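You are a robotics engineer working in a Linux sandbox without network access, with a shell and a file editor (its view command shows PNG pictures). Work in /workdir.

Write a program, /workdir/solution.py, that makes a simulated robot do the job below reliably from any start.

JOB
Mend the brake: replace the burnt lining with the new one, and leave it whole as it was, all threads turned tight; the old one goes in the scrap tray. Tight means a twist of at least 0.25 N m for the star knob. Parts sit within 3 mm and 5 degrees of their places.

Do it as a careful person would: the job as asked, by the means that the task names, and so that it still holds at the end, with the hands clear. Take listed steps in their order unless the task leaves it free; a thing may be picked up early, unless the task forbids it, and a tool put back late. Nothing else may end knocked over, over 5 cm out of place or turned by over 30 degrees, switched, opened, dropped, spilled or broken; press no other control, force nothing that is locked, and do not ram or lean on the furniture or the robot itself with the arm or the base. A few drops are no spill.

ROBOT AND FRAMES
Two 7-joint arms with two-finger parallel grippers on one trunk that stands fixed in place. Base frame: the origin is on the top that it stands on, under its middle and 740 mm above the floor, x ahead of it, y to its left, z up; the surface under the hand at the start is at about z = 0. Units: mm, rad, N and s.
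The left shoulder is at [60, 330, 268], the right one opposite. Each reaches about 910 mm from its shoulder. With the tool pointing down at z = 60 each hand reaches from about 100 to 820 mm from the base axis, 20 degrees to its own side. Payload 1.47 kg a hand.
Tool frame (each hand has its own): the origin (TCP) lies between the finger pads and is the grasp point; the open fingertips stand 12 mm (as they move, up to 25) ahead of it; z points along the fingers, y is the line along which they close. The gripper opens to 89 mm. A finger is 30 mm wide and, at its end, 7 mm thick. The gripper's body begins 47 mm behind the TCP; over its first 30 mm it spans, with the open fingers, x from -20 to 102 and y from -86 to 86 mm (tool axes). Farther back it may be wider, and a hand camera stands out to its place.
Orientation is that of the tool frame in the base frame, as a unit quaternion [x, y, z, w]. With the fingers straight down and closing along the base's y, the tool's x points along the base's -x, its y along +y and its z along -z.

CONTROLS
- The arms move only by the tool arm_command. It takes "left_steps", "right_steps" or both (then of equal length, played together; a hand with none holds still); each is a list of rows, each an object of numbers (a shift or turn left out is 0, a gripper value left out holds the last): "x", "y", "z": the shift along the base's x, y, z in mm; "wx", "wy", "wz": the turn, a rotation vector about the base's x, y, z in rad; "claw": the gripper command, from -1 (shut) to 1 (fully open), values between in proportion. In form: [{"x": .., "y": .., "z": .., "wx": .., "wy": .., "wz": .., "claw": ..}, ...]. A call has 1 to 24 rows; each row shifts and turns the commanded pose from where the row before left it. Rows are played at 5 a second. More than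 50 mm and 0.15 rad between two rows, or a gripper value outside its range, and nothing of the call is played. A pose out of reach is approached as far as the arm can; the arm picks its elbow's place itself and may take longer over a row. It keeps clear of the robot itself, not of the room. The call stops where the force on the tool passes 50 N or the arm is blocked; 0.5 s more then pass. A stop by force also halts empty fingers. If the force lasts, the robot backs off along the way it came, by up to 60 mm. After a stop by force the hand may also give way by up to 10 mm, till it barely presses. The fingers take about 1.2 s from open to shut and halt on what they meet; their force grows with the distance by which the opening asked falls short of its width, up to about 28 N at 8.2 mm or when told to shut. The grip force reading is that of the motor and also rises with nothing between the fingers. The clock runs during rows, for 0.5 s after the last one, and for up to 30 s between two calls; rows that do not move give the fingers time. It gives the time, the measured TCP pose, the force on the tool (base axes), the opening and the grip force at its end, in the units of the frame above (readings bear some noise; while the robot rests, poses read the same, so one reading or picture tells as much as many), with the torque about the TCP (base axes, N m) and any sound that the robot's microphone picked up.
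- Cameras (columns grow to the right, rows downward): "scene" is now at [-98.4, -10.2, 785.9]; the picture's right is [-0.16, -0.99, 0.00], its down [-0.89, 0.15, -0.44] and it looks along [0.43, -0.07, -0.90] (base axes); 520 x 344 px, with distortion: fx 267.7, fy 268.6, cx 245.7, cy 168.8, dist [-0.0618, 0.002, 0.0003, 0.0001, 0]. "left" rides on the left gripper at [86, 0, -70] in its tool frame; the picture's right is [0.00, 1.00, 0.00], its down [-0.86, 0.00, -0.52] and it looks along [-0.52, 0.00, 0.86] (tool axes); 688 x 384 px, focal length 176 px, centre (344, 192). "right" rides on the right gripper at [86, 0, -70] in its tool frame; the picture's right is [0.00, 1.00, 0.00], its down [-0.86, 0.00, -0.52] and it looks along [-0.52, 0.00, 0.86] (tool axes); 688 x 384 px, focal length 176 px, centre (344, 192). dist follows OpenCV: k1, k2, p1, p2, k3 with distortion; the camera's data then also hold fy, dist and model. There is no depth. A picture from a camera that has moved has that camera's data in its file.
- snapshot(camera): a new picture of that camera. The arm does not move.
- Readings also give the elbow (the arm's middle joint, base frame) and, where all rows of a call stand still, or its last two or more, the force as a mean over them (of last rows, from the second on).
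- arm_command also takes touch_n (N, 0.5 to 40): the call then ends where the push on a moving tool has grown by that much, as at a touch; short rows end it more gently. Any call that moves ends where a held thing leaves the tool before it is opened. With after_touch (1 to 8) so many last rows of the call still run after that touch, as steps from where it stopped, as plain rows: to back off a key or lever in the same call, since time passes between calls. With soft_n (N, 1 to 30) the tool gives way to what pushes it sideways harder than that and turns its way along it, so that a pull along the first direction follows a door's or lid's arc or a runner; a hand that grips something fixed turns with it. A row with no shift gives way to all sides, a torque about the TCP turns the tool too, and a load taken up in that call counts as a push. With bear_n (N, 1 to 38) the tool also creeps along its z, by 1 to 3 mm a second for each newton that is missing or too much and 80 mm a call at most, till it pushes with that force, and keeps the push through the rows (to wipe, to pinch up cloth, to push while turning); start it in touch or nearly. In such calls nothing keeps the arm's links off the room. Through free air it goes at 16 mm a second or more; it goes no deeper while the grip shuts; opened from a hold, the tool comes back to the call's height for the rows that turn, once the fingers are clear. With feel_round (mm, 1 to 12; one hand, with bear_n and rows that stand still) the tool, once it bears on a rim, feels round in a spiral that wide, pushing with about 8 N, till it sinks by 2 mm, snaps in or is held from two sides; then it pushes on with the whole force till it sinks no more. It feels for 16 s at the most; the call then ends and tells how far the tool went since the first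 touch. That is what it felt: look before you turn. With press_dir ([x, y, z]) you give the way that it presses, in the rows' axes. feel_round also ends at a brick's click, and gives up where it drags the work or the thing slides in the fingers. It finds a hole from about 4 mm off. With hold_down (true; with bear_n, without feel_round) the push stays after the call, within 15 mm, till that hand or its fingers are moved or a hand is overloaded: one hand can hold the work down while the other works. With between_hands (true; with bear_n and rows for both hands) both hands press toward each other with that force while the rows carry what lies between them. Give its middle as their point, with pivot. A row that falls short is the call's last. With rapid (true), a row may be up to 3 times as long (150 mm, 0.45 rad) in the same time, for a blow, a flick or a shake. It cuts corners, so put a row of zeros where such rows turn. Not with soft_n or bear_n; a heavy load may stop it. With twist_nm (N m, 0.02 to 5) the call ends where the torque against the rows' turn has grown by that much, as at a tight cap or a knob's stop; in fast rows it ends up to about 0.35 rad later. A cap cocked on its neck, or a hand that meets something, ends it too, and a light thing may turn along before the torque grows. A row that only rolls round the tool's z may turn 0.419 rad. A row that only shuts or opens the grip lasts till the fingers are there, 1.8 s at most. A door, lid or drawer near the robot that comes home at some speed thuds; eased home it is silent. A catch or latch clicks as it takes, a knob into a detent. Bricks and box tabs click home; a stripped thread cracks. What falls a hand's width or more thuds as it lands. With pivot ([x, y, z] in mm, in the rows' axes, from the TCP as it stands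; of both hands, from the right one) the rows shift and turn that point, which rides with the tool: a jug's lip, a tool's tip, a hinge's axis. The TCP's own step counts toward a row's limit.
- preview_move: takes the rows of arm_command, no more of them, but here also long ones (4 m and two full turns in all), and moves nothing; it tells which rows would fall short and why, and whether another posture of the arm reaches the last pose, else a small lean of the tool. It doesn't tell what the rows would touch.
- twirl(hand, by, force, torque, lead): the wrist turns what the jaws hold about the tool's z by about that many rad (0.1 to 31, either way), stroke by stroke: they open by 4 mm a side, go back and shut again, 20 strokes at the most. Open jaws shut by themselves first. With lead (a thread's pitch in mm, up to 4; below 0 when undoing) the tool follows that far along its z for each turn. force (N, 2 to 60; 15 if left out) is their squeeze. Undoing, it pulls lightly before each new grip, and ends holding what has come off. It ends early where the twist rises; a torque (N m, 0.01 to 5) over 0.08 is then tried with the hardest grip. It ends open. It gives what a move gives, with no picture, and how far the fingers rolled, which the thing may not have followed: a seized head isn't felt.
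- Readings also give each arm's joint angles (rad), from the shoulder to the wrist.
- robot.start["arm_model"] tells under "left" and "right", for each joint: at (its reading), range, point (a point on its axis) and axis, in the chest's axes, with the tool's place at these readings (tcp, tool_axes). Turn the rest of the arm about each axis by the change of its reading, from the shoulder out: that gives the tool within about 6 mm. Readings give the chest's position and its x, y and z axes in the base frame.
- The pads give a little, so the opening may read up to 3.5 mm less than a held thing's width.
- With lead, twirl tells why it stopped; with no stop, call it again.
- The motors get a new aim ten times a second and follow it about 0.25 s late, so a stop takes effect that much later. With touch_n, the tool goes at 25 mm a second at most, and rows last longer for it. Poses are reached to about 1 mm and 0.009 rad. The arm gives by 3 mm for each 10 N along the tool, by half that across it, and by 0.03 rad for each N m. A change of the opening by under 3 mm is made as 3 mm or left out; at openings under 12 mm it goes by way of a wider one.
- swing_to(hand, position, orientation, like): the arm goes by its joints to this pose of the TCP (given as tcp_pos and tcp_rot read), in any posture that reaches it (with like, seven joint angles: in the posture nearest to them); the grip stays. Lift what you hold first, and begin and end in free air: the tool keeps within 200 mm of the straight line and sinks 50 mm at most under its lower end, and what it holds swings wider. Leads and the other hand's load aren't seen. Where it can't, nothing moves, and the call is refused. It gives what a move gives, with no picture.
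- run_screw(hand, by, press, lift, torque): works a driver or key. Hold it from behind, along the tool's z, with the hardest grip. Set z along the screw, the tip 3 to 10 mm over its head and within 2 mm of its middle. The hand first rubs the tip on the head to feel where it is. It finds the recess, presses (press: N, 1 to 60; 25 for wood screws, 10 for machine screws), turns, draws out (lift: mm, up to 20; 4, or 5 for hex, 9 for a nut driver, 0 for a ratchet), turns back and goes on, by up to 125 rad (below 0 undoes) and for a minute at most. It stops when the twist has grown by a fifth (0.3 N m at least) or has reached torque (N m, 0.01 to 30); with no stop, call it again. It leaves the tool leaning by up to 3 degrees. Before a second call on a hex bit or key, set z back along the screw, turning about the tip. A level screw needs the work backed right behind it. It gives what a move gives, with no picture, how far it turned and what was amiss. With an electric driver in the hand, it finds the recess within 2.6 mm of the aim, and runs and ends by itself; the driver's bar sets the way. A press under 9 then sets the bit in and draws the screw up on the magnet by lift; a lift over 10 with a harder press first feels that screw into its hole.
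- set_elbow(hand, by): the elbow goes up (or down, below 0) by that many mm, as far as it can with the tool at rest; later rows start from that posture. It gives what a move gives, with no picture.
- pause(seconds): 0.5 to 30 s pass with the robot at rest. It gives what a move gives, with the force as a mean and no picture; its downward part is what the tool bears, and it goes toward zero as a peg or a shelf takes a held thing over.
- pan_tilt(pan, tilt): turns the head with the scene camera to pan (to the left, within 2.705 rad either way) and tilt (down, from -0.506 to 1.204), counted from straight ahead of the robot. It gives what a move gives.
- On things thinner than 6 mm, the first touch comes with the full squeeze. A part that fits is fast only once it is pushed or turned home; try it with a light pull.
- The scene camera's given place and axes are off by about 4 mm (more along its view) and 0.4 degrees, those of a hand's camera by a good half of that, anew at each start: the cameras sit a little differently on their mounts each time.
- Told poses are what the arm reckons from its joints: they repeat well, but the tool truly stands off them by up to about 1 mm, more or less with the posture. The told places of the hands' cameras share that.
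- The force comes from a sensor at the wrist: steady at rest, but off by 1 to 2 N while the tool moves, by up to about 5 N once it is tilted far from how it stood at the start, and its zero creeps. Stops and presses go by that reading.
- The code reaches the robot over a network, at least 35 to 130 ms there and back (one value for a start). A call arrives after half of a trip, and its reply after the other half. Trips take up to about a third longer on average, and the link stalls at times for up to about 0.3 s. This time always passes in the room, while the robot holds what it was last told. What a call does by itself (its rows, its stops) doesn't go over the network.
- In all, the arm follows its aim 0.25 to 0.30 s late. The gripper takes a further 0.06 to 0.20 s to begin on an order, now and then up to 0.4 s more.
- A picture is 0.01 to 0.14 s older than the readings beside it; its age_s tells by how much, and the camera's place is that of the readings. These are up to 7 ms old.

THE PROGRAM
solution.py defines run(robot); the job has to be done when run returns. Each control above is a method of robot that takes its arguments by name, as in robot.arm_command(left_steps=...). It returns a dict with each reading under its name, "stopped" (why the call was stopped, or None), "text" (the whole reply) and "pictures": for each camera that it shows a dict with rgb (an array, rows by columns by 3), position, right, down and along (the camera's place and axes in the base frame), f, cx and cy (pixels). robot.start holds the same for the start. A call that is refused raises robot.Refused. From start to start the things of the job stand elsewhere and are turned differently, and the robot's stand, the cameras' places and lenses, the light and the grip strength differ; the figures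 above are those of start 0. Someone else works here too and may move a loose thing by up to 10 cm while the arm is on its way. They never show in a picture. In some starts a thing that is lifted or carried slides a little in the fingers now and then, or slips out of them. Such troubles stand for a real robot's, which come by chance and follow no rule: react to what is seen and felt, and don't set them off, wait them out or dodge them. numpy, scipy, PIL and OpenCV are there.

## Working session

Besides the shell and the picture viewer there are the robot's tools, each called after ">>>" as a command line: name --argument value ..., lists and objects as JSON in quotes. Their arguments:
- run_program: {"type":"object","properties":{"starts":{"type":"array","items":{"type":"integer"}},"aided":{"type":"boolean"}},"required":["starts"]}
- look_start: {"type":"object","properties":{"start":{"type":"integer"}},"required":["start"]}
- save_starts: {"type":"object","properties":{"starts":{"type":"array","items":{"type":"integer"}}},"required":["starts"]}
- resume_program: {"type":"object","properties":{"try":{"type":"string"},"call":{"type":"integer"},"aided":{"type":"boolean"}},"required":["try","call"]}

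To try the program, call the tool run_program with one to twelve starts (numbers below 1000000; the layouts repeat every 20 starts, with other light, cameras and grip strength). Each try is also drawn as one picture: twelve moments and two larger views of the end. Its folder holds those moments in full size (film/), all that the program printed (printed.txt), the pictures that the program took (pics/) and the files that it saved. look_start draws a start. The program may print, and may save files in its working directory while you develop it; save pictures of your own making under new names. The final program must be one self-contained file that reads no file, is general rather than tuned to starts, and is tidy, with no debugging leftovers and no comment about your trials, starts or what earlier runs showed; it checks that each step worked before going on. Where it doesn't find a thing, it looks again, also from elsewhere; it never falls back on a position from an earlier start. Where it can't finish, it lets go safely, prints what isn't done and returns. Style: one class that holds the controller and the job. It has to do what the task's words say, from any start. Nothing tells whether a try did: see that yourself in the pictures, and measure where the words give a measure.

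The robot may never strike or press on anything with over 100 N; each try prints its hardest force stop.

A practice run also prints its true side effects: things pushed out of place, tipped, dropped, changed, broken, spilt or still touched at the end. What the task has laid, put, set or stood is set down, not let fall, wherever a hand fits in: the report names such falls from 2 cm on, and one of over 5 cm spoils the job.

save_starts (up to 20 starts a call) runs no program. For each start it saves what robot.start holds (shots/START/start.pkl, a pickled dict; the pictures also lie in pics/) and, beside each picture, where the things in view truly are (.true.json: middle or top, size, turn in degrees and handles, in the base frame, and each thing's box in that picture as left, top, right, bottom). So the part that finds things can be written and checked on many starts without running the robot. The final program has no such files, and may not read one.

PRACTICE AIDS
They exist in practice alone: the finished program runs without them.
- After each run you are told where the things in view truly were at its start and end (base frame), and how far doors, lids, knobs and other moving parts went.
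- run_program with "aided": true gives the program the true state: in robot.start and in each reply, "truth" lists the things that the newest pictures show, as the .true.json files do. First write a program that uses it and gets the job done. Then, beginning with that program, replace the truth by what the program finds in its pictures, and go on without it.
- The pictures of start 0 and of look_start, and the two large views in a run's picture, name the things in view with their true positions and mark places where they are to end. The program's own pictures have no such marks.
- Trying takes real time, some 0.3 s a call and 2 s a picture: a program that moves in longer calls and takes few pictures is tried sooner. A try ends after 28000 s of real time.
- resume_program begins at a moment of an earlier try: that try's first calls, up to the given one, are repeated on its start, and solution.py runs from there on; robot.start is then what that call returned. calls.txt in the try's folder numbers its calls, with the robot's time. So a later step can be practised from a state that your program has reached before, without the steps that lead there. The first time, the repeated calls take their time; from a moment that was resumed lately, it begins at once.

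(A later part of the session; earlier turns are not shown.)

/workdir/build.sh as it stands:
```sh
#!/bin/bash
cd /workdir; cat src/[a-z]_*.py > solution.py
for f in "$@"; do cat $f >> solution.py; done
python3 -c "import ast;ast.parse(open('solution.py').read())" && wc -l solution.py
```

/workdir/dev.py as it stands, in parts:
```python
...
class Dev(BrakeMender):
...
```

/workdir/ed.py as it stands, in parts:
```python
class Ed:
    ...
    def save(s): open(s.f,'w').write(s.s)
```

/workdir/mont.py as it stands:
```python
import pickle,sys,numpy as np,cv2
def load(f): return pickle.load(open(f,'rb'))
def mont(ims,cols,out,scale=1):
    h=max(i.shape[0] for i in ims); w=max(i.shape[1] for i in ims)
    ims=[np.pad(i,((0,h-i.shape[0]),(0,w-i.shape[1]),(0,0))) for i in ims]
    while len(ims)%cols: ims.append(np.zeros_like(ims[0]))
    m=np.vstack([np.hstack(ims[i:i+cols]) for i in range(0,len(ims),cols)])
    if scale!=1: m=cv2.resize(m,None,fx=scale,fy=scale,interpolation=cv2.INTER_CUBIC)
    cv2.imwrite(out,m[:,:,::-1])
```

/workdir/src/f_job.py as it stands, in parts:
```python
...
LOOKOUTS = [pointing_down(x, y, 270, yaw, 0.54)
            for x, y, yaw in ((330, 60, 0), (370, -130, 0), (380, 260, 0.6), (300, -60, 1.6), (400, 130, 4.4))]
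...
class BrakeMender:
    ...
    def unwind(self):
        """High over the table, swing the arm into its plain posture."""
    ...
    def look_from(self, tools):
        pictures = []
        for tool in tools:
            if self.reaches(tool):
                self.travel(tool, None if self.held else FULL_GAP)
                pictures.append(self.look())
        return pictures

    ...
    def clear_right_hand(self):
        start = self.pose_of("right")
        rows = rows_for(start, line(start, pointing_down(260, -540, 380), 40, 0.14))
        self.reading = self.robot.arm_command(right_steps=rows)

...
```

>>> run_program --starts '[0,1,2,3]' --aided true

```text
start 0: the program ran to its end; ended at 550 s after 325 calls; force stops 0; side effects: none; picture: runs/024_start0/film.png
truly, at the start (base frame, mm): lining middle [195.0, 112.0, 6.0], turned 125.0 degrees; brake disc middle [310.0, 100.0, 58.0], turned -90.0 degrees; lining middle [322.0, 100.0, 69.0], turned -90.0 degrees; spring plate middle [310.0, 100.0, 91.0], turned -90.0 degrees; star knob middle [310.0, 100.0, 119.0], turned -90.0 degrees; burnt lining middle [322.0, 100.0, 46.0], turned -90.0 degrees; scrap top [358.0, -197.0, 4.0], turned -107.0 degrees; scrap tray middle [358.0, -197.0, 13.0], turned -107.0 degrees; brake leaflet middle [572.0, 149.0, 133.0], turned -103.0 degrees
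truly, at the end (base frame, mm): lining middle [320.0, 100.0, 46.0], turned -90.0 degrees; brake disc middle [310.0, 100.0, 57.0], turned 180.0 degrees; lining middle [322.0, 100.0, 69.0], turned -90.0 degrees; spring plate middle [311.0, 100.0, 91.0], turned -131.0 degrees; star knob middle [310.0, 100.0, 119.0], turned 77.0 degrees; burnt lining middle [357.0, -198.0, 10.0], turned -107.0 degrees; scrap top [358.0, -197.0, 4.0], turned -107.0 degrees; brake leaflet middle [572.0, 149.0, 133.0], turned -103.0 degrees
tilt 0
 418.8 SCREW_ON star knob
 418.8   choose star knob [310.19 100.26 142.11] yaw -94 lean 0 wrist 2.24 j [-0.2 -0.3  0.6]
 423.7   gauge star knob [45] q=0.76 s=0.1 [309.4 100.1 130.9] yaw 3.6 tilt 0.2 | err [-0.6  0.1 -0.1] -0.4 tilt 0
 423.7   base brake [45] q=0.80 s=-0.0 [309.9 100.2   0. ] yaw -0.1 tilt 0.0
 425.8   aligned star knob [] q=0.00 s=-0.0 [309.7 100.2 123.4] yaw 3.6 tilt 0.2 | err [-0.3  0.2 -0.6] -0.4 tilt 0 F [0.4, -0.1, -0.6] T [0.02, 0.08, 0.0]
 428.8     stop: row 11  the force on the tool changed [310.2  99.9 150.5] F [0.7, 0.1, 0.2] T [0.04, 0.08, 0.03]
 428.8   on stud star knob [] q=0.00 s=-0.0 [310.  100.3 115.4] yaw 3.6 tilt 0.2 | err [0.  0.3 0.4] -0.4 tilt 0 F [0.7, 0.1, 0.2] T [0.04, 0.08, 0.03]
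 433.0   stroke 113.9 star knob [] q=0.00 s=-0.0 [309.9  99.3 114.3] yaw 106.4 tilt 0.4 | err [-0.1 -0.7  0.3] -0.6 tilt 0 F [0.5, 0.7, 2.7] T [0.02, 0.1, 0.05]
 447.1   stroke 112.9 star knob [] q=0.00 s=-0.0 [309.9  99.6 112.8] yaw -150.7 tilt 0.1 | err [-0.1 -0.4 -0.2] -0.7 tilt 0 F [0.2, -2.6, 2.5] T [0.02, 0.14, 0.04]
 459.4   stroke 111.8 star knob [] q=0.00 s=-0.0 [309.8  99.7 111.9] yaw -48.0 tilt 0.2 | err [-0.2 -0.3 -0.1] 0.0 tilt 0 F [-1.5, -2.4, 2.0] T [-0.03, 0.17, 0.04]
 472.7   stroke 110.7 star knob [] q=0.00 s=-0.0 [309.8  99.6 110.9] yaw 54.4 tilt 0.4 | err [-0.2 -0.4 -0.1] -0.6 tilt 0 F [3.4, -2.1, 0.9] T [0.01, -0.02, 0.04]
 486.4   stroke 109.6 star knob [] q=0.00 s=-0.0 [310.   99.6 109.7] yaw 157.2 tilt 0.2 | err [ 0.  -0.4 -0.3] 0.2 tilt 0 F [-0.7, -2.7, 2.4] T [0.06, 0.12, 0.03]
 498.9   stroke 108.6 star knob [] q=0.00 s=-0.0 [309.8  99.9 108.4] yaw -100.4 tilt 0.4 | err [-0.2 -0.1 -0.6] -0.4 tilt 0 F [-3.8, 0.7, 4.6] T [0.0, 0.06, 0.04]
 512.2   stroke 107.5 star knob [] q=0.00 s=-0.0 [310.2  99.6 107.5] yaw 2.3 tilt 0.3 | err [ 0.2 -0.4 -0.5] 0.3 tilt 0 F [3.0, -3.2, 0.9] T [0.07, 0.11, 0.04]
 524.7     stop: row 13  the torque grew by the amount [310.  100.2 140.3] F [2.6, -1.5, -0.1] T [0.0, 0.1, -0.05]
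 524.7   stroke 106.8 star knob [] q=0.00 s=-0.0 [310.4  99.6 106.8] yaw -163.7 tilt 0.0 | err [ 0.4 -0.4 -0.2] 0.3 tilt 0 F [2.6, -1.5, -0.1] T [0.0, 0.1, -0.05]
 544.7   twists [-0.07, 0.14, 0.16, -0.08, 0.2, 0.18, 0.19, 0.28, 0.02, 0.13, 0.31, 0.43, 0.28, 0.39, 0.51, 0.48] star knob [] q=0.00 s=-0.0
 547.8   confirm star knob [46] q=0.93 s=0.2 [310.2 100.6 107. ] yaw 166.9 tilt 0.0 | err [0.2 0.6 0. ] -0.1 tilt 0
The brake is mended.
mount [-1.74 -1.66  3.76] [ 0.17 -0.03  0.02] pictures 46 cpu 38

start 1: the program ran to its end; ended at 628 s after 371 calls; force stops 0; side effects: none; picture: runs/024_start1/film.png
truly, at the start (base frame, mm): lining middle [279.0, 207.0, 6.0], turned 61.0 degrees; brake disc middle [310.0, 50.0, 58.0], turned -90.0 degrees; lining middle [322.0, 50.0, 69.0], turned -90.0 degrees; spring plate middle [310.0, 50.0, 91.0], turned -90.0 degrees; star knob middle [310.0, 50.0, 119.0], turned -90.0 degrees; burnt lining middle [322.0, 50.0, 46.0], turned -90.0 degrees; scrap top [454.0, -218.0, 4.0], turned -73.0 degrees; scrap tray middle [454.0, -218.0, 13.0], turned -73.0 degrees; brake leaflet middle [642.0, 112.0, 133.0], turned -104.0 degrees
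truly, at the end (base frame, mm): lining middle [321.0, 50.0, 46.0], turned -89.0 degrees; brake disc middle [310.0, 50.0, 57.0], turned 0.0 degrees; lining middle [321.0, 50.0, 69.0], turned -90.0 degrees; spring plate middle [310.0, 50.0, 91.0], turned -87.0 degrees; star knob middle [310.0, 50.0, 119.0], turned 84.0 degrees; burnt lining middle [453.0, -217.0, 10.0], turned -163.0 degrees; scrap top [454.0, -218.0, 4.0], turned -73.0 degrees; brake leaflet middle [642.0, 112.0, 133.0], turned -104.0 degrees
.  -0.6 -0. ] 0.5 tilt 0
 497.5 SCREW_ON star knob
 497.5   choose star knob [309.7   50.3  142.32] yaw -100 lean 0 wrist 2.24 j [0.6 0.4 0.5]
 504.0   gauge star knob [55] q=0.80 s=0.4 [309.   51.2 130.7] yaw 12.6 tilt 0.1 | err [ 0.   0.2 -0.3] 0.6 tilt 0
 504.0   base brake [55] q=0.80 s=0.0 [309.6  49.8   0. ] yaw 0.0 tilt 0.0
 505.4   aligned star knob [] q=0.00 s=0.0 [309.5  49.9 123.9] yaw 12.6 tilt 0.1 | err [-0.5  0.9 -0.1] 0.6 tilt 0 F [0.2, 0.0, -1.0] T [0.01, 0.03, 0.0]
 508.4     stop: row 12  the force on the tool changed [310.2  49.2 150.4] F [-0.2, 0.3, -0.5] T [0.04, 0.0, 0.01]
 508.4   on stud star knob [] q=0.00 s=0.0 [309.5  50.1 115.1] yaw 12.6 tilt 0.1 | err [-0.5  0.1  0.1] 0.6 tilt 0 F [-0.2, 0.3, -0.5] T [0.04, 0.0, 0.01]
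 513.8   stroke 113.9 star knob [] q=0.00 s=0.0 [309.7  48.6 114.2] yaw 115.5 tilt 0.2 | err [-0.3 -1.4  0.2] 0.5 tilt 0 F [0.3, -3.0, 1.0] T [0.09, 0.02, 0.03]
 526.2   stroke 112.9 star knob [] q=0.00 s=0.0 [309.8  48.8 112.8] yaw -141.6 tilt 0.3 | err [-0.2 -1.2 -0.2] 0.4 tilt 0 F [2.7, -1.7, -0.2] T [-0.23, 0.12, 0.01]
 538.7   stroke 111.8 star knob [] q=0.00 s=0.0 [310.1  48.9 111.7] yaw -38.6 tilt 0.4 | err [ 0.1 -1.1 -0.3] 0.4 tilt 0 F [3.1, -2.0, 0.2] T [0.08, 0.05, 0.03]
 552.5   stroke 110.7 star knob [] q=0.00 s=0.0 [310.   48.9 110.7] yaw 64.2 tilt 0.5 | err [ 0.  -1.1 -0.3] 1.2 tilt 0 F [3.6, -2.2, 0.0] T [0.07, 0.07, 0.03]
 566.7   stroke 109.6 star knob [] q=0.00 s=0.0 [310.   48.7 109.7] yaw 167.1 tilt 0.2 | err [-0.  -1.3 -0.3] 1.1 tilt 0 F [3.9, -2.9, -1.1] T [-0.12, -0.04, 0.02]
 580.0   stroke 108.6 star knob [] q=0.00 s=0.0 [310.   48.7 108.6] yaw -90.1 tilt 0.2 | err [ 0.  -1.3 -0.4] 1.9 tilt 0 F [2.8, -1.7, 0.3] T [-0.21, 0.1, 0.03]
 593.0   stroke 107.5 star knob [] q=0.00 s=0.0 [310.1  48.7 107.6] yaw 12.6 tilt 0.1 | err [ 0.1 -1.3 -0.4] 1.6 tilt 0 F [3.3, -1.5, -0.3] T [0.1, 0.07, 0.02]
 603.3     stop: row 12  the torque grew by the amount [310.4  48.7 139.8] F [1.6, 0.2, -1.0] T [0.0, 0.1, -0.06]
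 603.3   stroke 106.8 star knob [] q=0.00 s=0.0 [311.   49.3 106.7] yaw -149.1 tilt 0.4 | err [ 1.  -0.7 -0.3] 1.9 tilt 0 F [1.6, 0.2, -1.0] T [0.0, 0.1, -0.06]
 623.8   twists [0.1, 0.1, 0.1, 0.12, 0.13, 0.12, 0.17, 0.18, 0.18, 0.25, 0.19, 0.33, 0.38, 0.31, 0.49, 0.58] star knob [] q=0.00 s=0.0
 626.1   confirm star knob [56] q=0.94 s=0.4 [310.1  50.7 107. ] yaw 174.1 tilt 0.0 | err [0.1 0.7 0. ] 0.1 tilt 0
The brake is mended.
mount [-2.19 -1.56  3.26] [-0.09  0.08  0.09] pictures 56 cpu 48

start 2: the program ran to its end; ended at 104 s after 45 calls; force stops 0; side effects: none; picture: runs/024_start2/film.png
truly, at the start (base frame, mm): lining middle [125.0, 180.0, 6.0], turned -51.0 degrees; brake disc middle [260.0, 150.0, 58.0], turned -90.0 degrees; lining middle [272.0, 150.0, 69.0], turned -90.0 degrees; spring plate middle [260.0, 150.0, 91.0], turned -90.0 degrees; star knob middle [260.0, 150.0, 119.0], turned -90.0 degrees; burnt lining middle [272.0, 150.0, 46.0], turned -90.0 degrees; scrap top [187.0, 0.0, 4.0], turned -121.0 degrees; brake leaflet middle [522.0, 94.0, 133.0], turned -91.0 degrees; scrap tray middle [187.0, 0.0, 13.0], turned -121.0 degrees
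truly, at the end (base frame, mm): lining middle [125.0, 180.0, 6.0], turned -51.0 degrees; brake disc middle [260.0, 150.0, 58.0], turned -90.0 degrees; lining middle [272.0, 150.0, 69.0], turned -90.0 degrees; spring plate middle [260.0, 150.0, 91.0], turned -90.0 degrees; star knob middle [260.0, 150.0, 119.0], turned -90.0 degrees; burnt lining middle [272.0, 150.0, 46.0], turned -90.0 degrees; scrap top [187.0, 0.0, 4.0], turned -121.0 degrees; brake leaflet middle [522.0, 94.0, 133.0], turned -91.0 degrees; scrap tray middle [187.0, 0.0, 13.0], turned -121.0 degrees
   4.5 UNWIND
  20.8 SEARCH brake
  43.5   sighting brake [4, 5, 6] q=0.37 s=-0.0 [272.1 149.3   0. ] yaw -179.0 tilt 0.0
  67.8   sighting brake [7, 8] q=0.49 s=-0.0 [274.3 151.3  -0. ] yaw -179.7 tilt 0.0
  99.8   calibrate brake [9, 10, 11, 12, 13] q=0.33 s=-0.0 [275.2 150.1   0. ] yaw -179.8 tilt 0.0
Giving up: the brake is nowhere to be seen. Not done: replace the burnt lining.
mount [0. 0. 0.] [0. 0. 0.] pictures 13 cpu 36

start 3: the program ran to its end; ended at 617 s after 373 calls; force stops 0; side effects: none; picture: runs/024_start3/film.png
truly, at the start (base frame, mm): lining middle [212.0, 223.0, 6.0], turned -65.0 degrees; brake disc middle [260.0, 100.0, 58.0], turned -90.0 degrees; lining middle [272.0, 100.0, 69.0], turned -90.0 degrees; spring plate middle [260.0, 100.0, 91.0], turned -90.0 degrees; star knob middle [260.0, 100.0, 119.0], turned -90.0 degrees; burnt lining middle [272.0, 100.0, 46.0], turned -90.0 degrees; scrap top [214.0, -81.0, 4.0], turned -78.0 degrees; brake leaflet middle [545.0, -25.0, 133.0], turned -79.0 degrees; scrap tray middle [214.0, -81.0, 13.0], turned -78.0 degrees; wrapped toilet roll middle [692.0, 630.0, 49.0], turned -5.0 degrees
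truly, at the end (base frame, mm): lining middle [270.0, 100.0, 46.0], turned -90.0 degrees; brake disc middle [260.0, 100.0, 57.0], turned -90.0 degrees; lining middle [271.0, 100.0, 69.0], turned -90.0 degrees; spring plate middle [260.0, 99.0, 91.0], turned -92.0 degrees; star knob middle [260.0, 100.0, 119.0], turned 60.0 degrees; burnt lining middle [213.0, -82.0, 10.0], turned -168.0 degrees; scrap top [214.0, -81.0, 4.0], turned -78.0 degrees; scrap tray middle [214.0, -81.0, 13.0], turned -78.0 degrees; brake leaflet middle [545.0, -25.0, 133.0], turned -79.0 degrees
 0
 489.4 SCREW_ON star knob
 489.4   choose star knob [258.75 100.29 142.09] yaw -101 lean 0 wrist 2.24 j [-0.1 -0.3  0.6]
 493.9   gauge star knob [57] q=0.77 s=0.3 [258.3 100.9 131.5] yaw -10.6 tilt 0.2 | err [-0.7 -0.1 -0.5] 0.4 tilt 0
 493.9   base brake [57] q=0.79 s=0.0 [259.2 100.   -0. ] yaw 0.1 tilt 0.0
 496.8   aligned star knob [] q=0.00 s=0.0 [259.7 100.7 123.5] yaw -10.6 tilt 0.2 | err [-0.3  0.7 -0. ] 0.4 tilt 1 F [0.3, 0.6, -0.1] T [-0.08, 0.05, -0.01]
 499.4     stop: row 10  the force on the tool changed [259.8 100.3 150.5] F [0.2, 0.4, 0.7] T [-0.08, 0.07, -0.04]
 499.4   on stud star knob [] q=0.00 s=0.0 [259.3 100.1 115.4] yaw -10.6 tilt 0.2 | err [-0.7  0.1  0.4] 0.4 tilt 0 F [0.2, 0.4, 0.7] T [-0.08, 0.07, -0.04]
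 505.2   stroke 113.9 star knob [] q=0.00 s=0.0 [260.1  99.5 114.3] yaw 92.2 tilt 0.2 | err [ 0.1 -0.5  0.3] 0.2 tilt 0 F [2.5, -0.7, 1.4] T [-0.44, -0.11, 0.01]
 518.3   stroke 112.9 star knob [] q=0.00 s=0.0 [260.2  99.6 112.5] yaw -164.8 tilt 0.2 | err [ 0.2 -0.4 -0.5] 0.2 tilt 0 F [2.9, -0.9, 1.0] T [-0.25, 0.07, 0.01]
 531.1   stroke 111.8 star knob [] q=0.00 s=0.0 [260.4  99.2 111.9] yaw -62.0 tilt 0.5 | err [ 0.4 -0.8 -0.1] 0.0 tilt 0 F [5.0, -0.2, 0.1] T [-0.07, 0.0, 0.02]
 545.6   stroke 110.7 star knob [] q=0.00 s=0.0 [260.3  99.5 110.7] yaw 41.4 tilt 0.6 | err [ 0.3 -0.5 -0.3] 0.4 tilt 0 F [5.8, -0.6, -0.3] T [-0.28, -0.1, 0.03]
 559.6   stroke 109.6 star knob [] q=0.00 s=0.0 [260.1  99.6 109.9] yaw 144.0 tilt 0.4 | err [ 0.1 -0.4 -0.1] -1.0 tilt 0 F [4.1, -1.9, 0.2] T [-0.31, -0.05, 0.03]
 570.7   stroke 108.6 star knob [] q=0.00 s=0.0 [260.5  99.7 108.4] yaw -112.9 tilt 0.4 | err [ 0.5 -0.3 -0.6] 0.1 tilt 0 F [3.1, -1.7, 0.4] T [-0.01, 0.04, 0.03]
 583.4   stroke 107.5 star knob [] q=0.00 s=0.0 [260.2  99.4 107.4] yaw -9.9 tilt 0.5 | err [ 0.2 -0.6 -0.6] 0.1 tilt 0 F [5.6, 0.5, 0.5] T [-0.28, 0.02, 0.03]
 594.5     stop: row 14  the torque grew by the amount [260.1 100.  140.2] F [-2.4, 1.6, 3.3] T [-0.11, -0.12, -0.14]
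 594.5   stroke 106.8 star knob [] q=0.00 s=0.0 [261.1 100.5 106.5] yaw 175.7 tilt 0.2 | err [ 1.1  0.5 -0.5] -0.3 tilt 0 F [-2.4, 1.6, 3.3] T [-0.11, -0.12, -0.14]
 613.0   twists [0.1, 0.08, -0.05, -0.01, -0.04, 0.23, 0.2, -0.01, -0.03, 0.39, 0.12, 0.24, 0.52, 0.4, 0.54] star knob [] q=0.00 s=0.0
 615.6   confirm star knob [58] q=0.94 s=0.1 [259.5 100.1 107. ] yaw 150.5 tilt 0.0 | err [-0.5  0.1 -0. ] 0.5 tilt 0
The brake is mended.
mount [-0.47  0.69  0.3 ] [0.12 0.08 0.03] pictures 58 cpu 46
```

```bash
cd /workdir && for s in 0 1 3; do echo == $s; grep -n "Trying\|SLID\|redness\|SOUND\|SEARCH\|UNWIND\|calibrate" runs/024_start$s/printed.txt | cut -c1-200; done; python3 - <<'EOF'
import pickle
d=pickle.load(open('/workdir/runs/024_start3/p058.pkl','rb'))
for t in d['truth']: print(t)
from PIL import Image
import numpy as np
ims=[pickle.load(open(f'/workdir/runs/024_start2/p{i:03d}.pkl','rb'))['pic']['rgb'] for i in (1,2,3,7,8,11)]
Image.fromarray(np.vstack([np.hstack(ims[i:i+2]) for i in (0,2,4)]).astype(np.uint8)).save('/workdir/tmp/m.png')
EOF
tail -12 runs/024_start3/calls.txt
```

```text
== 0
1:   4.0 UNWIND
2:  14.9 SEARCH brake
4:  46.2   calibrate brake [4, 5, 6, 7, 8] q=0.79 s=-0.0 [310.  100.2   0. ] yaw -0.1 tilt 0.0
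5:  46.2   redness [np.float32(-0.24585056), np.float32(-0.015871525)] brake [] q=0.00 s=-0.0
6:  46.2 SEARCH scrap tray
9:  62.6 SEARCH new lining
13:  75.0 UNWIND
26: 186.1   SLID star knob [14] q=0.79 s=0.1 [310.8 232.   44.5] yaw -103.9 tilt 1.4 | err [-0.2  0.  -0.5] 0.1 tilt 1
== 1
1:   3.9 UNWIND
2:  14.8 SEARCH brake
4:  46.3   calibrate brake [4, 5, 6, 7, 8] q=0.79 s=0.0 [309.7  49.9   0. ] yaw 0.0 tilt 0.0
5:  46.3   redness [np.float32(-0.23172224), np.float32(0.027804852)] brake [] q=0.00 s=0.0
6:  46.3 SEARCH scrap tray
9:  62.3 SEARCH new lining
13:  75.5 UNWIND
35: 209.4   SLID spring plate [17] q=0.70 s=0.0 [193.7  51.4  44.4] yaw -1.9 tilt 0.5 | err [-0.3  0.4 -0.6] 0.0 tilt 0
45: 231.8   SLID upper lining [20] q=0.74 s=0.1 [207.9 -51.6  43.8] yaw 0.1 tilt 1.2 | err [-0.6  0.4 -1.2] 0.1 tilt 0
55: 255.8   SLID brake disc [23] q=0.82 s=-0.1 [440.3  51.6  42. ] yaw -67.1 tilt 1.3 | err [ 0.3  0.6 -2. ] -0.1 tilt 0
72:Trying again: the fingers missed the new lining.
75: 312.4 SEARCH new lining
79: 322.1 UNWIND
84:Trying again: the new lining slipped out of the fingers.
87: 359.0 SEARCH new lining
100: 391.8   SLID new lining [41] q=0.80 s=-0.2 [308.1  50.5  72.4] yaw -0.2 tilt 1.3 | err [-1.4  0.5 -1.6] -0.2 tilt 0
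125: 448.7   SLID upper lining [48] q=0.80 s=0.0 [308.7  50.4 130.2] yaw -0.1 tilt 1.0 | err [-0.8  0.2 -1.3] 0.9 tilt 0
== 3
1:   4.2 UNWIND
2:  19.6 SEARCH brake
4:  51.1   calibrate brake [4, 5, 6, 7, 8] q=0.82 s=-0.0 [259.2 100.1  -0. ] yaw 0.1 tilt 0.0
5:  51.1   redness [np.float32(-0.2619071), np.float32(-0.0037367344)] brake [] q=0.00 s=-0.0
6:  51.1 SEARCH scrap tray
9:  67.2 SEARCH new lining
40:Trying again: the upper lining slipped out of the fingers.
74: 307.3 UNWIND
118:Trying again: the fingers missed the upper lining.
122: 417.9 SEARCH upper lining
{'name': 'lining', 'centre': [270.0, 100.0, 46.0], 'size': [52.0, 75.0, 11.0], 'yaw': -90.0, 'tilt': 0, 'foot_top_z': [40.0, 51.0]}
{'name': 'brake disc', 'centre': [260.0, 100.0, 57.0], 'size': [50.0, 50.0, 13.0], 'yaw': -90.0, 'tilt': 0, 'foot_top_z': [51.0, 64.0]}
{'name': 'lining', 'centre': [271.0, 100.0, 69.0], 'size': [52.0, 75.0, 11.0], 'yaw': -90.0, 'tilt': 0, 'foot_top_z': [64.0, 75.0]}
{'name': 'spring plate', 'centre': [260.0, 99.0, 91.0], 'size': [48.0, 48.0, 32.0], 'yaw': -92.0, 'tilt': 0, 'foot_top_z': [75.0, 107.0]}
{'name': 'star knob', 'centre': [260.0, 100.0, 119.0], 'size': [46.0, 46.0, 24.0], 'yaw': 60.0, 'tilt': 0, 'foot_top_z': [107.0, 131.0]}
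{'name': 'burnt lining', 'centre': [213.0, -82.0, 10.0], 'size': [52.0, 75.0, 11.0], 'yaw': -168.0, 'tilt': 0, 'foot_top_z': [4.0, 15.0]}
{'name': 'scrap', 'top': [214.0, -81.0, 4.0], 'size': [124.0, 124.0], 'yaw': -78.0}
{'name': 'scrap tray', 'centre': [214.0, -81.0, 13.0], 'size': [130.0, 130.0, 25.0], 'yaw': -78.0, 'tilt': 0, 'foot_top_z': [0.0, 25.0]}
{'name': 'brake leaflet', 'centre': [545.0, -25.0, 133.0], 'size': [420.0, 193.0, 265.0], 'yaw': -79.0, 'tilt': 0, 'foot_top_z': [0.0, 265.0]}
362 607.5 s arm_command
363 608.3 s arm_command
364 609.1 s arm_command
365 609.9 s arm_command
366 610.7 s arm_command
367 611.4 s arm_command
368 612.2 s arm_command
369 613.0 s arm_command
370 614.6 s arm_command
371 615.6 s arm_command
372 615.7 s snapshot
373 617.4 s arm_command
```

View /workdir/tmp/m.png

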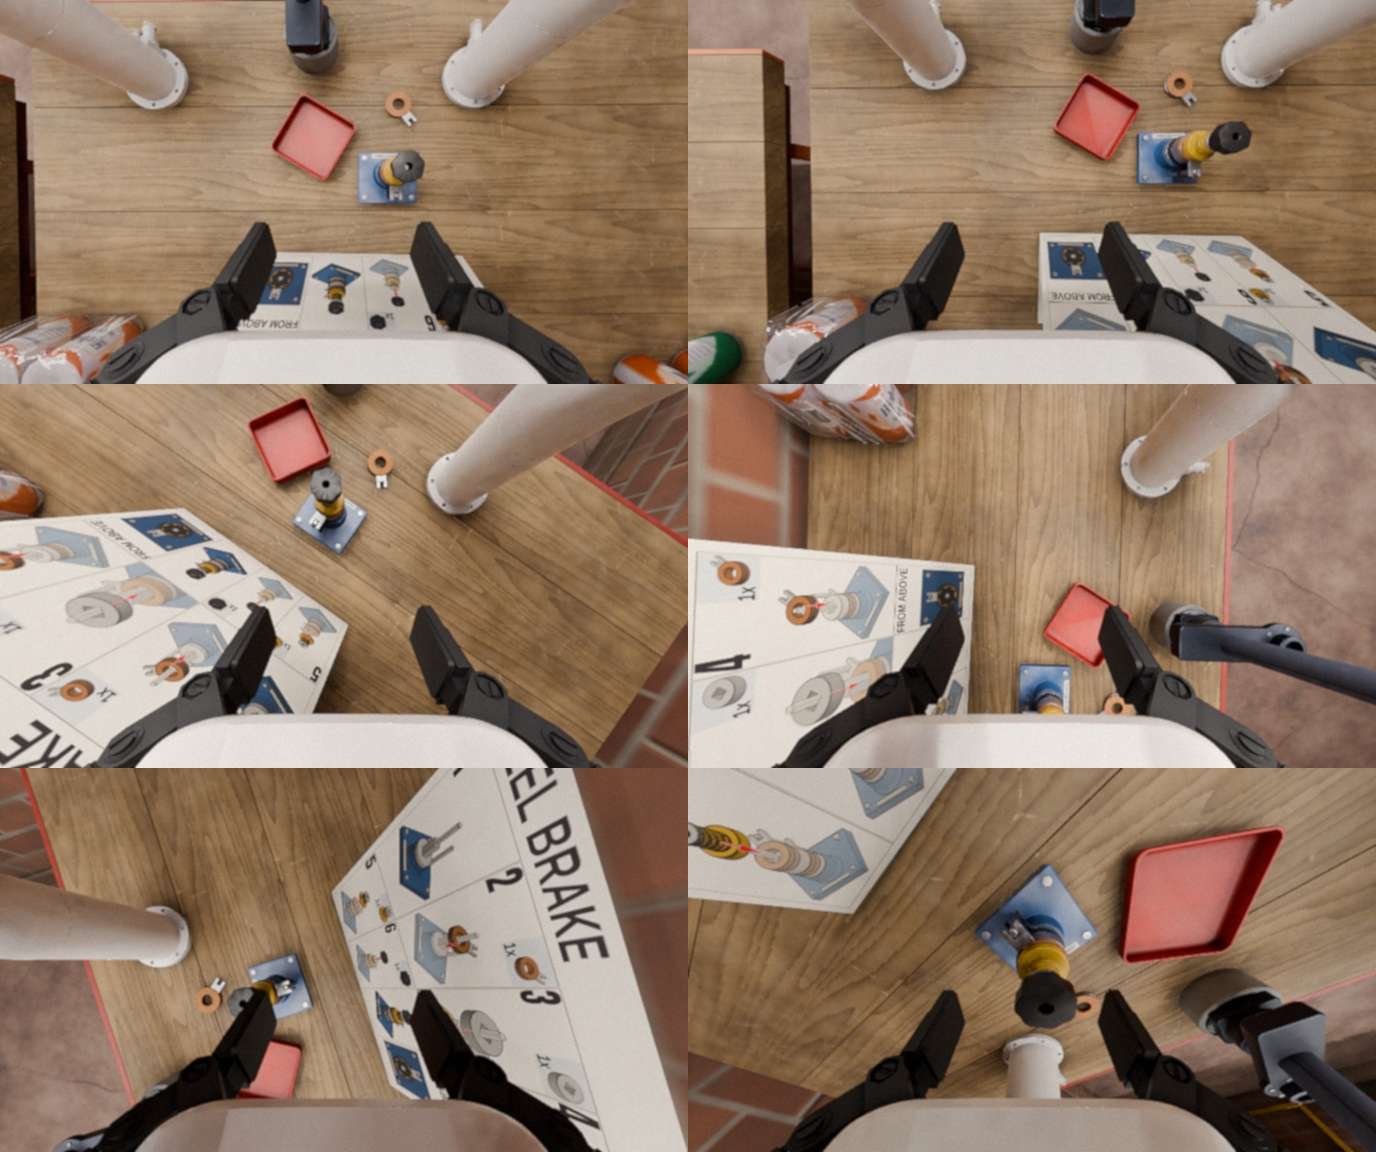

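```bash
cd /workdir && cat vislib.py; grep -h "sighting brake" runs/0*/printed.txt | cut -c1-140
```

```text
import glob,pickle
_src=''.join(open(f).read() for f in sorted(glob.glob('/workdir/src/[a-e]_*.py')))
exec(_src)
from mont import mont,load
np.set_printoptions(suppress=True,precision=2,linewidth=160)
def overlay(pic,bodies,scale=5,pad=12,crop=None,others=()):
    px=[pic.outline(s,T,[b for b in bodies if b[0] is not s or b[1] is not T]+list(others)) for s,T in bodies]
    allp=np.concatenate([p[1] for p in px])
    if crop is None:
        if not len(allp): return np.zeros((10,10,3),np.uint8)
        a=np.maximum(allp.min(0)-pad,0).astype(int); b=(allp.max(0)+pad).astype(int)
    else: a,b=np.array(crop[0]),np.array(crop[1])
    im=np.clip(pic.rgb[a[1]:b[1],a[0]:b[0]]*min(2.0,110/np.median(pic.rgb)),0,255).astype(np.uint8)
    im=cv2.resize(im,None,fx=scale,fy=scale,interpolation=cv2.INTER_CUBIC)
    for p in px:
        for q,w in zip(p[1],p[3]):
            c=((q-a+0.5)*scale-0.5)
            cv2.circle(im,tuple(np.rint(c*16).astype(int)),12,(0,255,0) if w>0.35 else (255,0,255),-1,cv2.LINE_AA,4)
    return im[::-1,::-1]
import os,re
_TRUE={"upper lining": "lining", "new lining": "lining"}
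def true_pose(truth, thing, near):
    c = [t for t in truth or [] if t['name'] == _TRUE.get(thing.name, thing.name) and 'centre' in t]
    if not c: return None
    t = min(c, key=lambda t: norm(np.array(t['centre']) - near))
    a = np.radians(t['yaw'] + 90)
    xy = np.array(t['centre'][:2]) - 11.5 * thing.forked * np.array([np.cos(a), np.sin(a)])
    return upright(*xy, np.mean(t['foot_top_z']) - t['size'][2] / 2, a), t['tilt']
def all_things():
    return {t.name:t for t in [brake_base(),scrap_tray(),star_knob(),spring_plate(),brake_disc(),lining("upper lining", ORANGE, 64), lining("burnt lining", BLACK, 40),lining("new lining", ORANGE, 40)]}
TH=all_things()
def pic(run,i):
    d=load(f'/workdir/runs/{run}/p{i:03d}.pkl')
    p=Picture(d['pic'],d['mount'],[(hand_in_view(d['gap']),d['tool'])]); p.d=d; p.index=i
    return p
def others_of(p,name): return [(TH[n].solids,T) for n,T in p.d['poses'].items() if n!=name and T is not None]
def crop(p,point,half=60,scale=4,gain=None):
    c=p.project(np.asarray(point,float)).astype(int); a=np.maximum(c-half,0)
    im=np.clip(p.rgb[a[1]:a[1]+2*half,a[0]:a[0]+2*half]*(gain or min(2.0,110/np.median(p.rgb))),0,255).astype(np.uint8)
    return cv2.resize(im,None,fx=scale,fy=scale,interpolation=cv2.INTER_CUBIC)[::-1,::-1],(a,a+2*half)
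   9.4   sighting brake [1, 2] q=0.54 at [310.35  49.25  -0.03] yaw -0.1 tilt 0.0
   9.4   sighting brake [1, 2] q=0.31 at [526.84 -11.65   0.01] yaw -7.7 tilt 0.0
   9.4   sighting brake [1, 2] q=0.35 at [564.7   84.46   0.  ] yaw 79.1 tilt 0.0
   9.4   sighting brake [1, 2] q=0.28 at [ 535.82 -122.18    0.01] yaw -112.3 tilt 0.0
  13.8   sighting brake [1, 2, 3] q=0.50 s=0.0 [309.6  47.9  -0. ] yaw -0.1 tilt 0.0
 752.2   sighting brake disc [92, 93] q=0.90 s=-0.0 [268.5 198.    0. ] yaw 14.0 tilt 0.0 | err [-0.5 -1.   0. ] 4.0 tilt 0
 752.2   sighting brake disc [92, 93] q=0.37 s=-0.0 [334.3 182.4   0. ] yaw -35.0 tilt 0.0 | err [ 65.3 -16.6   0. ] 45.0 tilt 0
  14.9   sighting brake [1, 2, 3] q=0.55 s=-0.0 [312.8 102.5   0. ] yaw -0.0 tilt 0.0
  14.8   sighting brake [1, 2, 3] q=0.56 s=0.0 [309.1  51.1   0. ] yaw 0.3 tilt 0.0
  43.5   sighting brake [4, 5, 6] q=0.37 s=-0.0 [272.1 149.3   0. ] yaw -179.0 tilt 0.0
  67.8   sighting brake [7, 8] q=0.49 s=-0.0 [274.3 151.3  -0. ] yaw -179.7 tilt 0.0
  19.6   sighting brake [1, 2, 3] q=0.65 s=-0.0 [258.3  99.7  -0. ] yaw 0.2 tilt 0.0
```

```bash
cd /workdir && cat > tmp/x3.py <<'EOF'
def run(robot):
    d = Dev(robot)
    d.clear_right_hand(); d.unwind()
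    d.look_from(LOOKOUTS)
EOF
./build.sh dev.py tmp/x3.py; sed -i 's/lining("upper lining", ORANGE, 64), lining("burnt lining", BLACK, 40),lining("new lining", ORANGE, 40)\]}/lining("upper lining", 64), lining("burnt lining", 40),lining("new lining", 40)]}/; s/^TH=all_things()/TH=all_things(); TH["burnt lining"].colour=BLACK/' vislib.py
```

```text
1402 solution.py
```

>>> run_program --starts '[20,21,22,23,24,25,26,27,28,29,30,31]' --aided true

```text
start 20: the program ran to its end; ended at 31 s after 19 calls; force stops 0; side effects: none; picture: runs/025_start20/film.png
truly, at the start (base frame, mm): lining middle [195.0, 112.0, 6.0], turned 125.0 degrees; brake disc middle [310.0, 100.0, 58.0], turned -90.0 degrees; lining middle [322.0, 100.0, 69.0], turned -90.0 degrees; spring plate middle [310.0, 100.0, 91.0], turned -90.0 degrees; star knob middle [310.0, 100.0, 119.0], turned -90.0 degrees; burnt lining middle [322.0, 100.0, 46.0], turned -90.0 degrees; scrap top [358.0, -197.0, 4.0], turned -107.0 degrees; brake leaflet middle [572.0, 149.0, 133.0], turned -103.0 degrees; scrap tray middle [358.0, -197.0, 13.0], turned -107.0 degrees; wrapped toilet roll middle [742.0, 630.0, 49.0], turned -5.0 degrees
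truly, at the end (base frame, mm): lining middle [195.0, 112.0, 6.0], turned 125.0 degrees; brake disc middle [310.0, 100.0, 58.0], turned -90.0 degrees; lining middle [322.0, 100.0, 69.0], turned -90.0 degrees; spring plate middle [310.0, 100.0, 91.0], turned -90.0 degrees; star knob middle [310.0, 100.0, 119.0], turned -90.0 degrees; burnt lining middle [322.0, 100.0, 46.0], turned -90.0 degrees; scrap top [358.0, -197.0, 4.0], turned -107.0 degrees; brake leaflet middle [572.0, 149.0, 133.0], turned -103.0 degrees; scrap tray middle [358.0, -197.0, 13.0], turned -107.0 degrees
   3.2 UNWIND

start 21: the program ran to its end; ended at 26 s after 19 calls; force stops 0; side effects: none; picture: runs/025_start21/film.png
truly, at the start (base frame, mm): lining middle [279.0, 207.0, 6.0], turned 61.0 degrees; brake disc middle [310.0, 50.0, 58.0], turned -90.0 degrees; lining middle [322.0, 50.0, 69.0], turned -90.0 degrees; spring plate middle [310.0, 50.0, 91.0], turned -90.0 degrees; star knob middle [310.0, 50.0, 119.0], turned -90.0 degrees; burnt lining middle [322.0, 50.0, 46.0], turned -90.0 degrees; scrap top [454.0, -218.0, 4.0], turned -73.0 degrees; scrap tray middle [454.0, -218.0, 13.0], turned -73.0 degrees; brake leaflet middle [642.0, 112.0, 133.0], turned -104.0 degrees
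truly, at the end (base frame, mm): lining middle [279.0, 207.0, 6.0], turned 61.0 degrees; brake disc middle [310.0, 50.0, 58.0], turned -90.0 degrees; lining middle [322.0, 50.0, 69.0], turned -90.0 degrees; spring plate middle [310.0, 50.0, 91.0], turned -90.0 degrees; star knob middle [310.0, 50.0, 119.0], turned -90.0 degrees; burnt lining middle [322.0, 50.0, 46.0], turned -90.0 degrees; scrap top [454.0, -218.0, 4.0], turned -73.0 degrees; brake leaflet middle [642.0, 112.0, 133.0], turned -104.0 degrees; scrap tray middle [454.0, -218.0, 13.0], turned -73.0 degrees
   3.9 UNWIND

start 22: the program ran to its end; ended at 32 s after 19 calls; force stops 0; side effects: none; picture: runs/025_start22/film.png
truly, at the start (base frame, mm): lining middle [125.0, 180.0, 6.0], turned -51.0 degrees; brake disc middle [260.0, 150.0, 58.0], turned -90.0 degrees; lining middle [272.0, 150.0, 69.0], turned -90.0 degrees; spring plate middle [260.0, 150.0, 91.0], turned -90.0 degrees; star knob middle [260.0, 150.0, 119.0], turned -90.0 degrees; burnt lining middle [272.0, 150.0, 46.0], turned -90.0 degrees; scrap top [187.0, 0.0, 4.0], turned -121.0 degrees; brake leaflet middle [522.0, 94.0, 133.0], turned -91.0 degrees; scrap tray middle [187.0, 0.0, 13.0], turned -121.0 degrees
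truly, at the end (base frame, mm): lining middle [125.0, 180.0, 6.0], turned -51.0 degrees; brake disc middle [260.0, 150.0, 58.0], turned -90.0 degrees; lining middle [272.0, 150.0, 69.0], turned -90.0 degrees; spring plate middle [260.0, 150.0, 91.0], turned -90.0 degrees; star knob middle [260.0, 150.0, 119.0], turned -90.0 degrees; burnt lining middle [272.0, 150.0, 46.0], turned -90.0 degrees; scrap top [187.0, 0.0, 4.0], turned -121.0 degrees; brake leaflet middle [522.0, 94.0, 133.0], turned -91.0 degrees; scrap tray middle [187.0, 0.0, 13.0], turned -121.0 degrees
   4.6 UNWIND

start 23: the program ran to its end; ended at 32 s after 19 calls; force stops 0; side effects: none; picture: runs/025_start23/film.png
truly, at the start (base frame, mm): lining middle [212.0, 223.0, 6.0], turned -65.0 degrees; brake disc middle [260.0, 100.0, 58.0], turned -90.0 degrees; lining middle [272.0, 100.0, 69.0], turned -90.0 degrees; spring plate middle [260.0, 100.0, 91.0], turned -90.0 degrees; star knob middle [260.0, 100.0, 119.0], turned -90.0 degrees; burnt lining middle [272.0, 100.0, 46.0], turned -90.0 degrees; scrap top [214.0, -81.0, 4.0], turned -78.0 degrees; brake leaflet middle [545.0, -25.0, 133.0], turned -79.0 degrees; scrap tray middle [214.0, -81.0, 13.0], turned -78.0 degrees
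truly, at the end (base frame, mm): lining middle [212.0, 223.0, 6.0], turned -65.0 degrees; brake disc middle [260.0, 100.0, 58.0], turned -90.0 degrees; lining middle [272.0, 100.0, 69.0], turned -90.0 degrees; spring plate middle [260.0, 100.0, 91.0], turned -90.0 degrees; star knob middle [260.0, 100.0, 119.0], turned -90.0 degrees; burnt lining middle [272.0, 100.0, 46.0], turned -90.0 degrees; scrap top [214.0, -81.0, 4.0], turned -78.0 degrees; brake leaflet middle [545.0, -25.0, 133.0], turned -79.0 degrees; scrap tray middle [214.0, -81.0, 13.0], turned -78.0 degrees
   4.4 UNWIND

start 24: the program ran to its end; ended at 26 s after 19 calls; force stops 0; side effects: none; picture: runs/025_start24/film.png
truly, at the start (base frame, mm): lining middle [229.0, 134.0, 6.0], turned -50.0 degrees; brake disc middle [310.0, 50.0, 58.0], turned -90.0 degrees; lining middle [322.0, 50.0, 69.0], turned -90.0 degrees; spring plate middle [310.0, 50.0, 91.0], turned -90.0 degrees; star knob middle [310.0, 50.0, 119.0], turned -90.0 degrees; burnt lining middle [322.0, 50.0, 46.0], turned -90.0 degrees; scrap top [268.0, -128.0, 4.0], turned -121.0 degrees; scrap tray middle [268.0, -128.0, 13.0], turned -121.0 degrees; brake leaflet middle [593.0, 32.0, 133.0], turned -101.0 degrees
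truly, at the end (base frame, mm): lining middle [229.0, 134.0, 6.0], turned -50.0 degrees; brake disc middle [310.0, 50.0, 58.0], turned -90.0 degrees; lining middle [322.0, 50.0, 69.0], turned -90.0 degrees; spring plate middle [310.0, 50.0, 91.0], turned -90.0 degrees; star knob middle [310.0, 50.0, 119.0], turned -90.0 degrees; burnt lining middle [322.0, 50.0, 46.0], turned -90.0 degrees; scrap top [268.0, -128.0, 4.0], turned -121.0 degrees; brake leaflet middle [593.0, 32.0, 133.0], turned -101.0 degrees; scrap tray middle [268.0, -128.0, 13.0], turned -121.0 degrees
   3.0 UNWIND

start 25: the program ran to its end; ended at 28 s after 19 calls; force stops 0; side effects: none; picture: runs/025_start25/film.png
truly, at the start (base frame, mm): lining middle [181.0, 319.0, 6.0], turned -133.0 degrees; brake disc middle [310.0, 100.0, 58.0], turned -90.0 degrees; lining middle [322.0, 100.0, 69.0], turned -90.0 degrees; spring plate middle [310.0, 100.0, 91.0], turned -90.0 degrees; star knob middle [310.0, 100.0, 119.0], turned -90.0 degrees; burnt lining middle [322.0, 100.0, 46.0], turned -90.0 degrees; scrap top [230.0, -153.0, 4.0], turned -104.0 degrees; brake leaflet middle [645.0, 89.0, 133.0], turned -79.0 degrees
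truly, at the end (base frame, mm): lining middle [181.0, 319.0, 6.0], turned -133.0 degrees; brake disc middle [310.0, 100.0, 58.0], turned -90.0 degrees; lining middle [322.0, 100.0, 69.0], turned -90.0 degrees; spring plate middle [310.0, 100.0, 91.0], turned -90.0 degrees; star knob middle [310.0, 100.0, 119.0], turned -90.0 degrees; burnt lining middle [322.0, 100.0, 46.0], turned -90.0 degrees; scrap top [230.0, -153.0, 4.0], turned -104.0 degrees; brake leaflet middle [645.0, 89.0, 133.0], turned -79.0 degrees; scrap tray middle [230.0, -153.0, 13.0], turned -104.0 degrees
   4.2 UNWIND

start 26: the program ran to its end; ended at 25 s after 19 calls; force stops 0; side effects: none; picture: runs/025_start26/film.png
truly, at the start (base frame, mm): lining middle [406.0, 141.0, 6.0], turned -40.0 degrees; brake disc middle [260.0, 0.0, 58.0], turned -90.0 degrees; lining middle [272.0, 0.0, 69.0], turned -90.0 degrees; spring plate middle [260.0, 0.0, 91.0], turned -90.0 degrees; star knob middle [260.0, 0.0, 119.0], turned -90.0 degrees; burnt lining middle [272.0, 0.0, 46.0], turned -90.0 degrees; scrap top [227.0, -278.0, 4.0], turned -80.0 degrees; brake leaflet middle [616.0, -17.0, 133.0], turned -89.0 degrees; scrap tray middle [227.0, -278.0, 13.0], turned -80.0 degrees
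truly, at the end (base frame, mm): lining middle [406.0, 141.0, 6.0], turned -40.0 degrees; brake disc middle [260.0, 0.0, 58.0], turned -90.0 degrees; lining middle [272.0, 0.0, 69.0], turned -90.0 degrees; spring plate middle [260.0, 0.0, 91.0], turned -90.0 degrees; star knob middle [260.0, 0.0, 119.0], turned -90.0 degrees; burnt lining middle [272.0, 0.0, 46.0], turned -90.0 degrees; scrap top [227.0, -278.0, 4.0], turned -80.0 degrees; brake leaflet middle [616.0, -17.0, 133.0], turned -89.0 degrees
   3.4 UNWIND

start 27: the program ran to its end; ended at 26 s after 19 calls; force stops 0; side effects: none; picture: runs/025_start27/film.png
truly, at the start (base frame, mm): lining middle [283.0, 294.0, 6.0], turned -123.0 degrees; brake disc middle [310.0, 50.0, 58.0], turned -90.0 degrees; lining middle [322.0, 50.0, 69.0], turned -90.0 degrees; spring plate middle [310.0, 50.0, 91.0], turned -90.0 degrees; star knob middle [310.0, 50.0, 119.0], turned -90.0 degrees; burnt lining middle [322.0, 50.0, 46.0], turned -90.0 degrees; scrap top [301.0, -167.0, 4.0], turned -109.0 degrees; brake leaflet middle [560.0, 54.0, 133.0], turned -98.0 degrees; scrap tray middle [301.0, -167.0, 13.0], turned -109.0 degrees
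truly, at the end (base frame, mm): lining middle [283.0, 294.0, 6.0], turned -123.0 degrees; brake disc middle [310.0, 50.0, 58.0], turned -90.0 degrees; lining middle [322.0, 50.0, 69.0], turned -90.0 degrees; spring plate middle [310.0, 50.0, 91.0], turned -90.0 degrees; star knob middle [310.0, 50.0, 119.0], turned -90.0 degrees; burnt lining middle [322.0, 50.0, 46.0], turned -90.0 degrees; scrap top [301.0, -167.0, 4.0], turned -109.0 degrees; brake leaflet middle [560.0, 54.0, 133.0], turned -98.0 degrees; scrap tray middle [301.0, -167.0, 13.0], turned -109.0 degrees
   4.0 UNWIND

start 28: the program ran to its end; ended at 28 s after 19 calls; force stops 0; side effects: none; picture: runs/025_start28/film.png
truly, at the start (base frame, mm): lining middle [413.0, 184.0, 6.0], turned -37.0 degrees; brake disc middle [310.0, 50.0, 58.0], turned -90.0 degrees; lining middle [322.0, 50.0, 69.0], turned -90.0 degrees; spring plate middle [310.0, 50.0, 91.0], turned -90.0 degrees; star knob middle [310.0, 50.0, 119.0], turned -90.0 degrees; burnt lining middle [322.0, 50.0, 46.0], turned -90.0 degrees; scrap top [203.0, -200.0, 4.0], turned -129.0 degrees; brake leaflet middle [580.0, 82.0, 133.0], turned -90.0 degrees; scrap tray middle [203.0, -200.0, 13.0], turned -129.0 degrees
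truly, at the end (base frame, mm): lining middle [413.0, 184.0, 6.0], turned -37.0 degrees; brake disc middle [310.0, 50.0, 58.0], turned -90.0 degrees; lining middle [322.0, 50.0, 69.0], turned -90.0 degrees; spring plate middle [310.0, 50.0, 91.0], turned -90.0 degrees; star knob middle [310.0, 50.0, 119.0], turned -90.0 degrees; burnt lining middle [322.0, 50.0, 46.0], turned -90.0 degrees; scrap top [203.0, -200.0, 4.0], turned -129.0 degrees; brake leaflet middle [580.0, 82.0, 133.0], turned -90.0 degrees
   3.8 UNWIND

start 29: the program ran to its end; ended at 29 s after 19 calls; force stops 0; side effects: none; picture: runs/025_start29/film.png
truly, at the start (base frame, mm): lining middle [307.0, 268.0, 6.0], turned 83.0 degrees; brake disc middle [310.0, 100.0, 58.0], turned -90.0 degrees; lining middle [322.0, 100.0, 69.0], turned -90.0 degrees; spring plate middle [310.0, 100.0, 91.0], turned -90.0 degrees; star knob middle [310.0, 100.0, 119.0], turned -90.0 degrees; burnt lining middle [322.0, 100.0, 46.0], turned -90.0 degrees; scrap top [226.0, -163.0, 4.0], turned -123.0 degrees; brake leaflet middle [556.0, 127.0, 133.0], turned -92.0 degrees; scrap tray middle [226.0, -163.0, 13.0], turned -123.0 degrees
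truly, at the end (base frame, mm): lining middle [307.0, 268.0, 6.0], turned 83.0 degrees; brake disc middle [310.0, 100.0, 58.0], turned -90.0 degrees; lining middle [322.0, 100.0, 69.0], turned -90.0 degrees; spring plate middle [310.0, 100.0, 91.0], turned -90.0 degrees; star knob middle [310.0, 100.0, 119.0], turned -90.0 degrees; burnt lining middle [322.0, 100.0, 46.0], turned -90.0 degrees; scrap top [226.0, -163.0, 4.0], turned -123.0 degrees; brake leaflet middle [556.0, 127.0, 133.0], turned -92.0 degrees; scrap tray middle [226.0, -163.0, 13.0], turned -123.0 degrees
   4.3 UNWIND

start 30: the program ran to its end; ended at 26 s after 19 calls; force stops 0; side effects: none; picture: runs/025_start30/film.png
truly, at the start (base frame, mm): lining middle [268.0, 143.0, 6.0], turned 127.0 degrees; brake disc middle [310.0, 50.0, 58.0], turned -90.0 degrees; lining middle [322.0, 50.0, 69.0], turned -90.0 degrees; spring plate middle [310.0, 50.0, 91.0], turned -90.0 degrees; star knob middle [310.0, 50.0, 119.0], turned -90.0 degrees; burnt lining middle [322.0, 50.0, 46.0], turned -90.0 degrees; scrap top [202.0, -193.0, 4.0], turned -87.0 degrees; scrap tray middle [202.0, -193.0, 13.0], turned -87.0 degrees; brake leaflet middle [690.0, -4.0, 133.0], turned -93.0 degrees
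truly, at the end (base frame, mm): lining middle [268.0, 143.0, 6.0], turned 127.0 degrees; brake disc middle [310.0, 50.0, 58.0], turned -90.0 degrees; lining middle [322.0, 50.0, 69.0], turned -90.0 degrees; spring plate middle [310.0, 50.0, 91.0], turned -90.0 degrees; star knob middle [310.0, 50.0, 119.0], turned -90.0 degrees; burnt lining middle [322.0, 50.0, 46.0], turned -90.0 degrees; scrap top [202.0, -193.0, 4.0], turned -87.0 degrees; brake leaflet middle [690.0, -4.0, 133.0], turned -93.0 degrees
   3.8 UNWIND

start 31: the program ran to its end; ended at 28 s after 19 calls; force stops 0; side effects: none; picture: runs/025_start31/film.png
truly, at the start (base frame, mm): lining middle [327.0, 181.0, 6.0], turned 130.0 degrees; brake disc middle [310.0, 50.0, 58.0], turned -90.0 degrees; lining middle [322.0, 50.0, 69.0], turned -90.0 degrees; spring plate middle [310.0, 50.0, 91.0], turned -90.0 degrees; star knob middle [310.0, 50.0, 119.0], turned -90.0 degrees; burnt lining middle [322.0, 50.0, 46.0], turned -90.0 degrees; scrap top [308.0, -149.0, 4.0], turned -124.0 degrees; brake leaflet middle [620.0, -53.0, 133.0], turned -84.0 degrees; scrap tray middle [308.0, -149.0, 13.0], turned -124.0 degrees
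truly, at the end (base frame, mm): lining middle [327.0, 181.0, 6.0], turned 130.0 degrees; brake disc middle [310.0, 50.0, 58.0], turned -90.0 degrees; lining middle [322.0, 50.0, 69.0], turned -90.0 degrees; spring plate middle [310.0, 50.0, 91.0], turned -90.0 degrees; star knob middle [310.0, 50.0, 119.0], turned -90.0 degrees; burnt lining middle [322.0, 50.0, 46.0], turned -90.0 degrees; scrap top [308.0, -149.0, 4.0], turned -124.0 degrees; brake leaflet middle [620.0, -53.0, 133.0], turned -84.0 degrees; scrap tray middle [308.0, -149.0, 13.0], turned -124.0 degrees
   4.0 UNWIND
```

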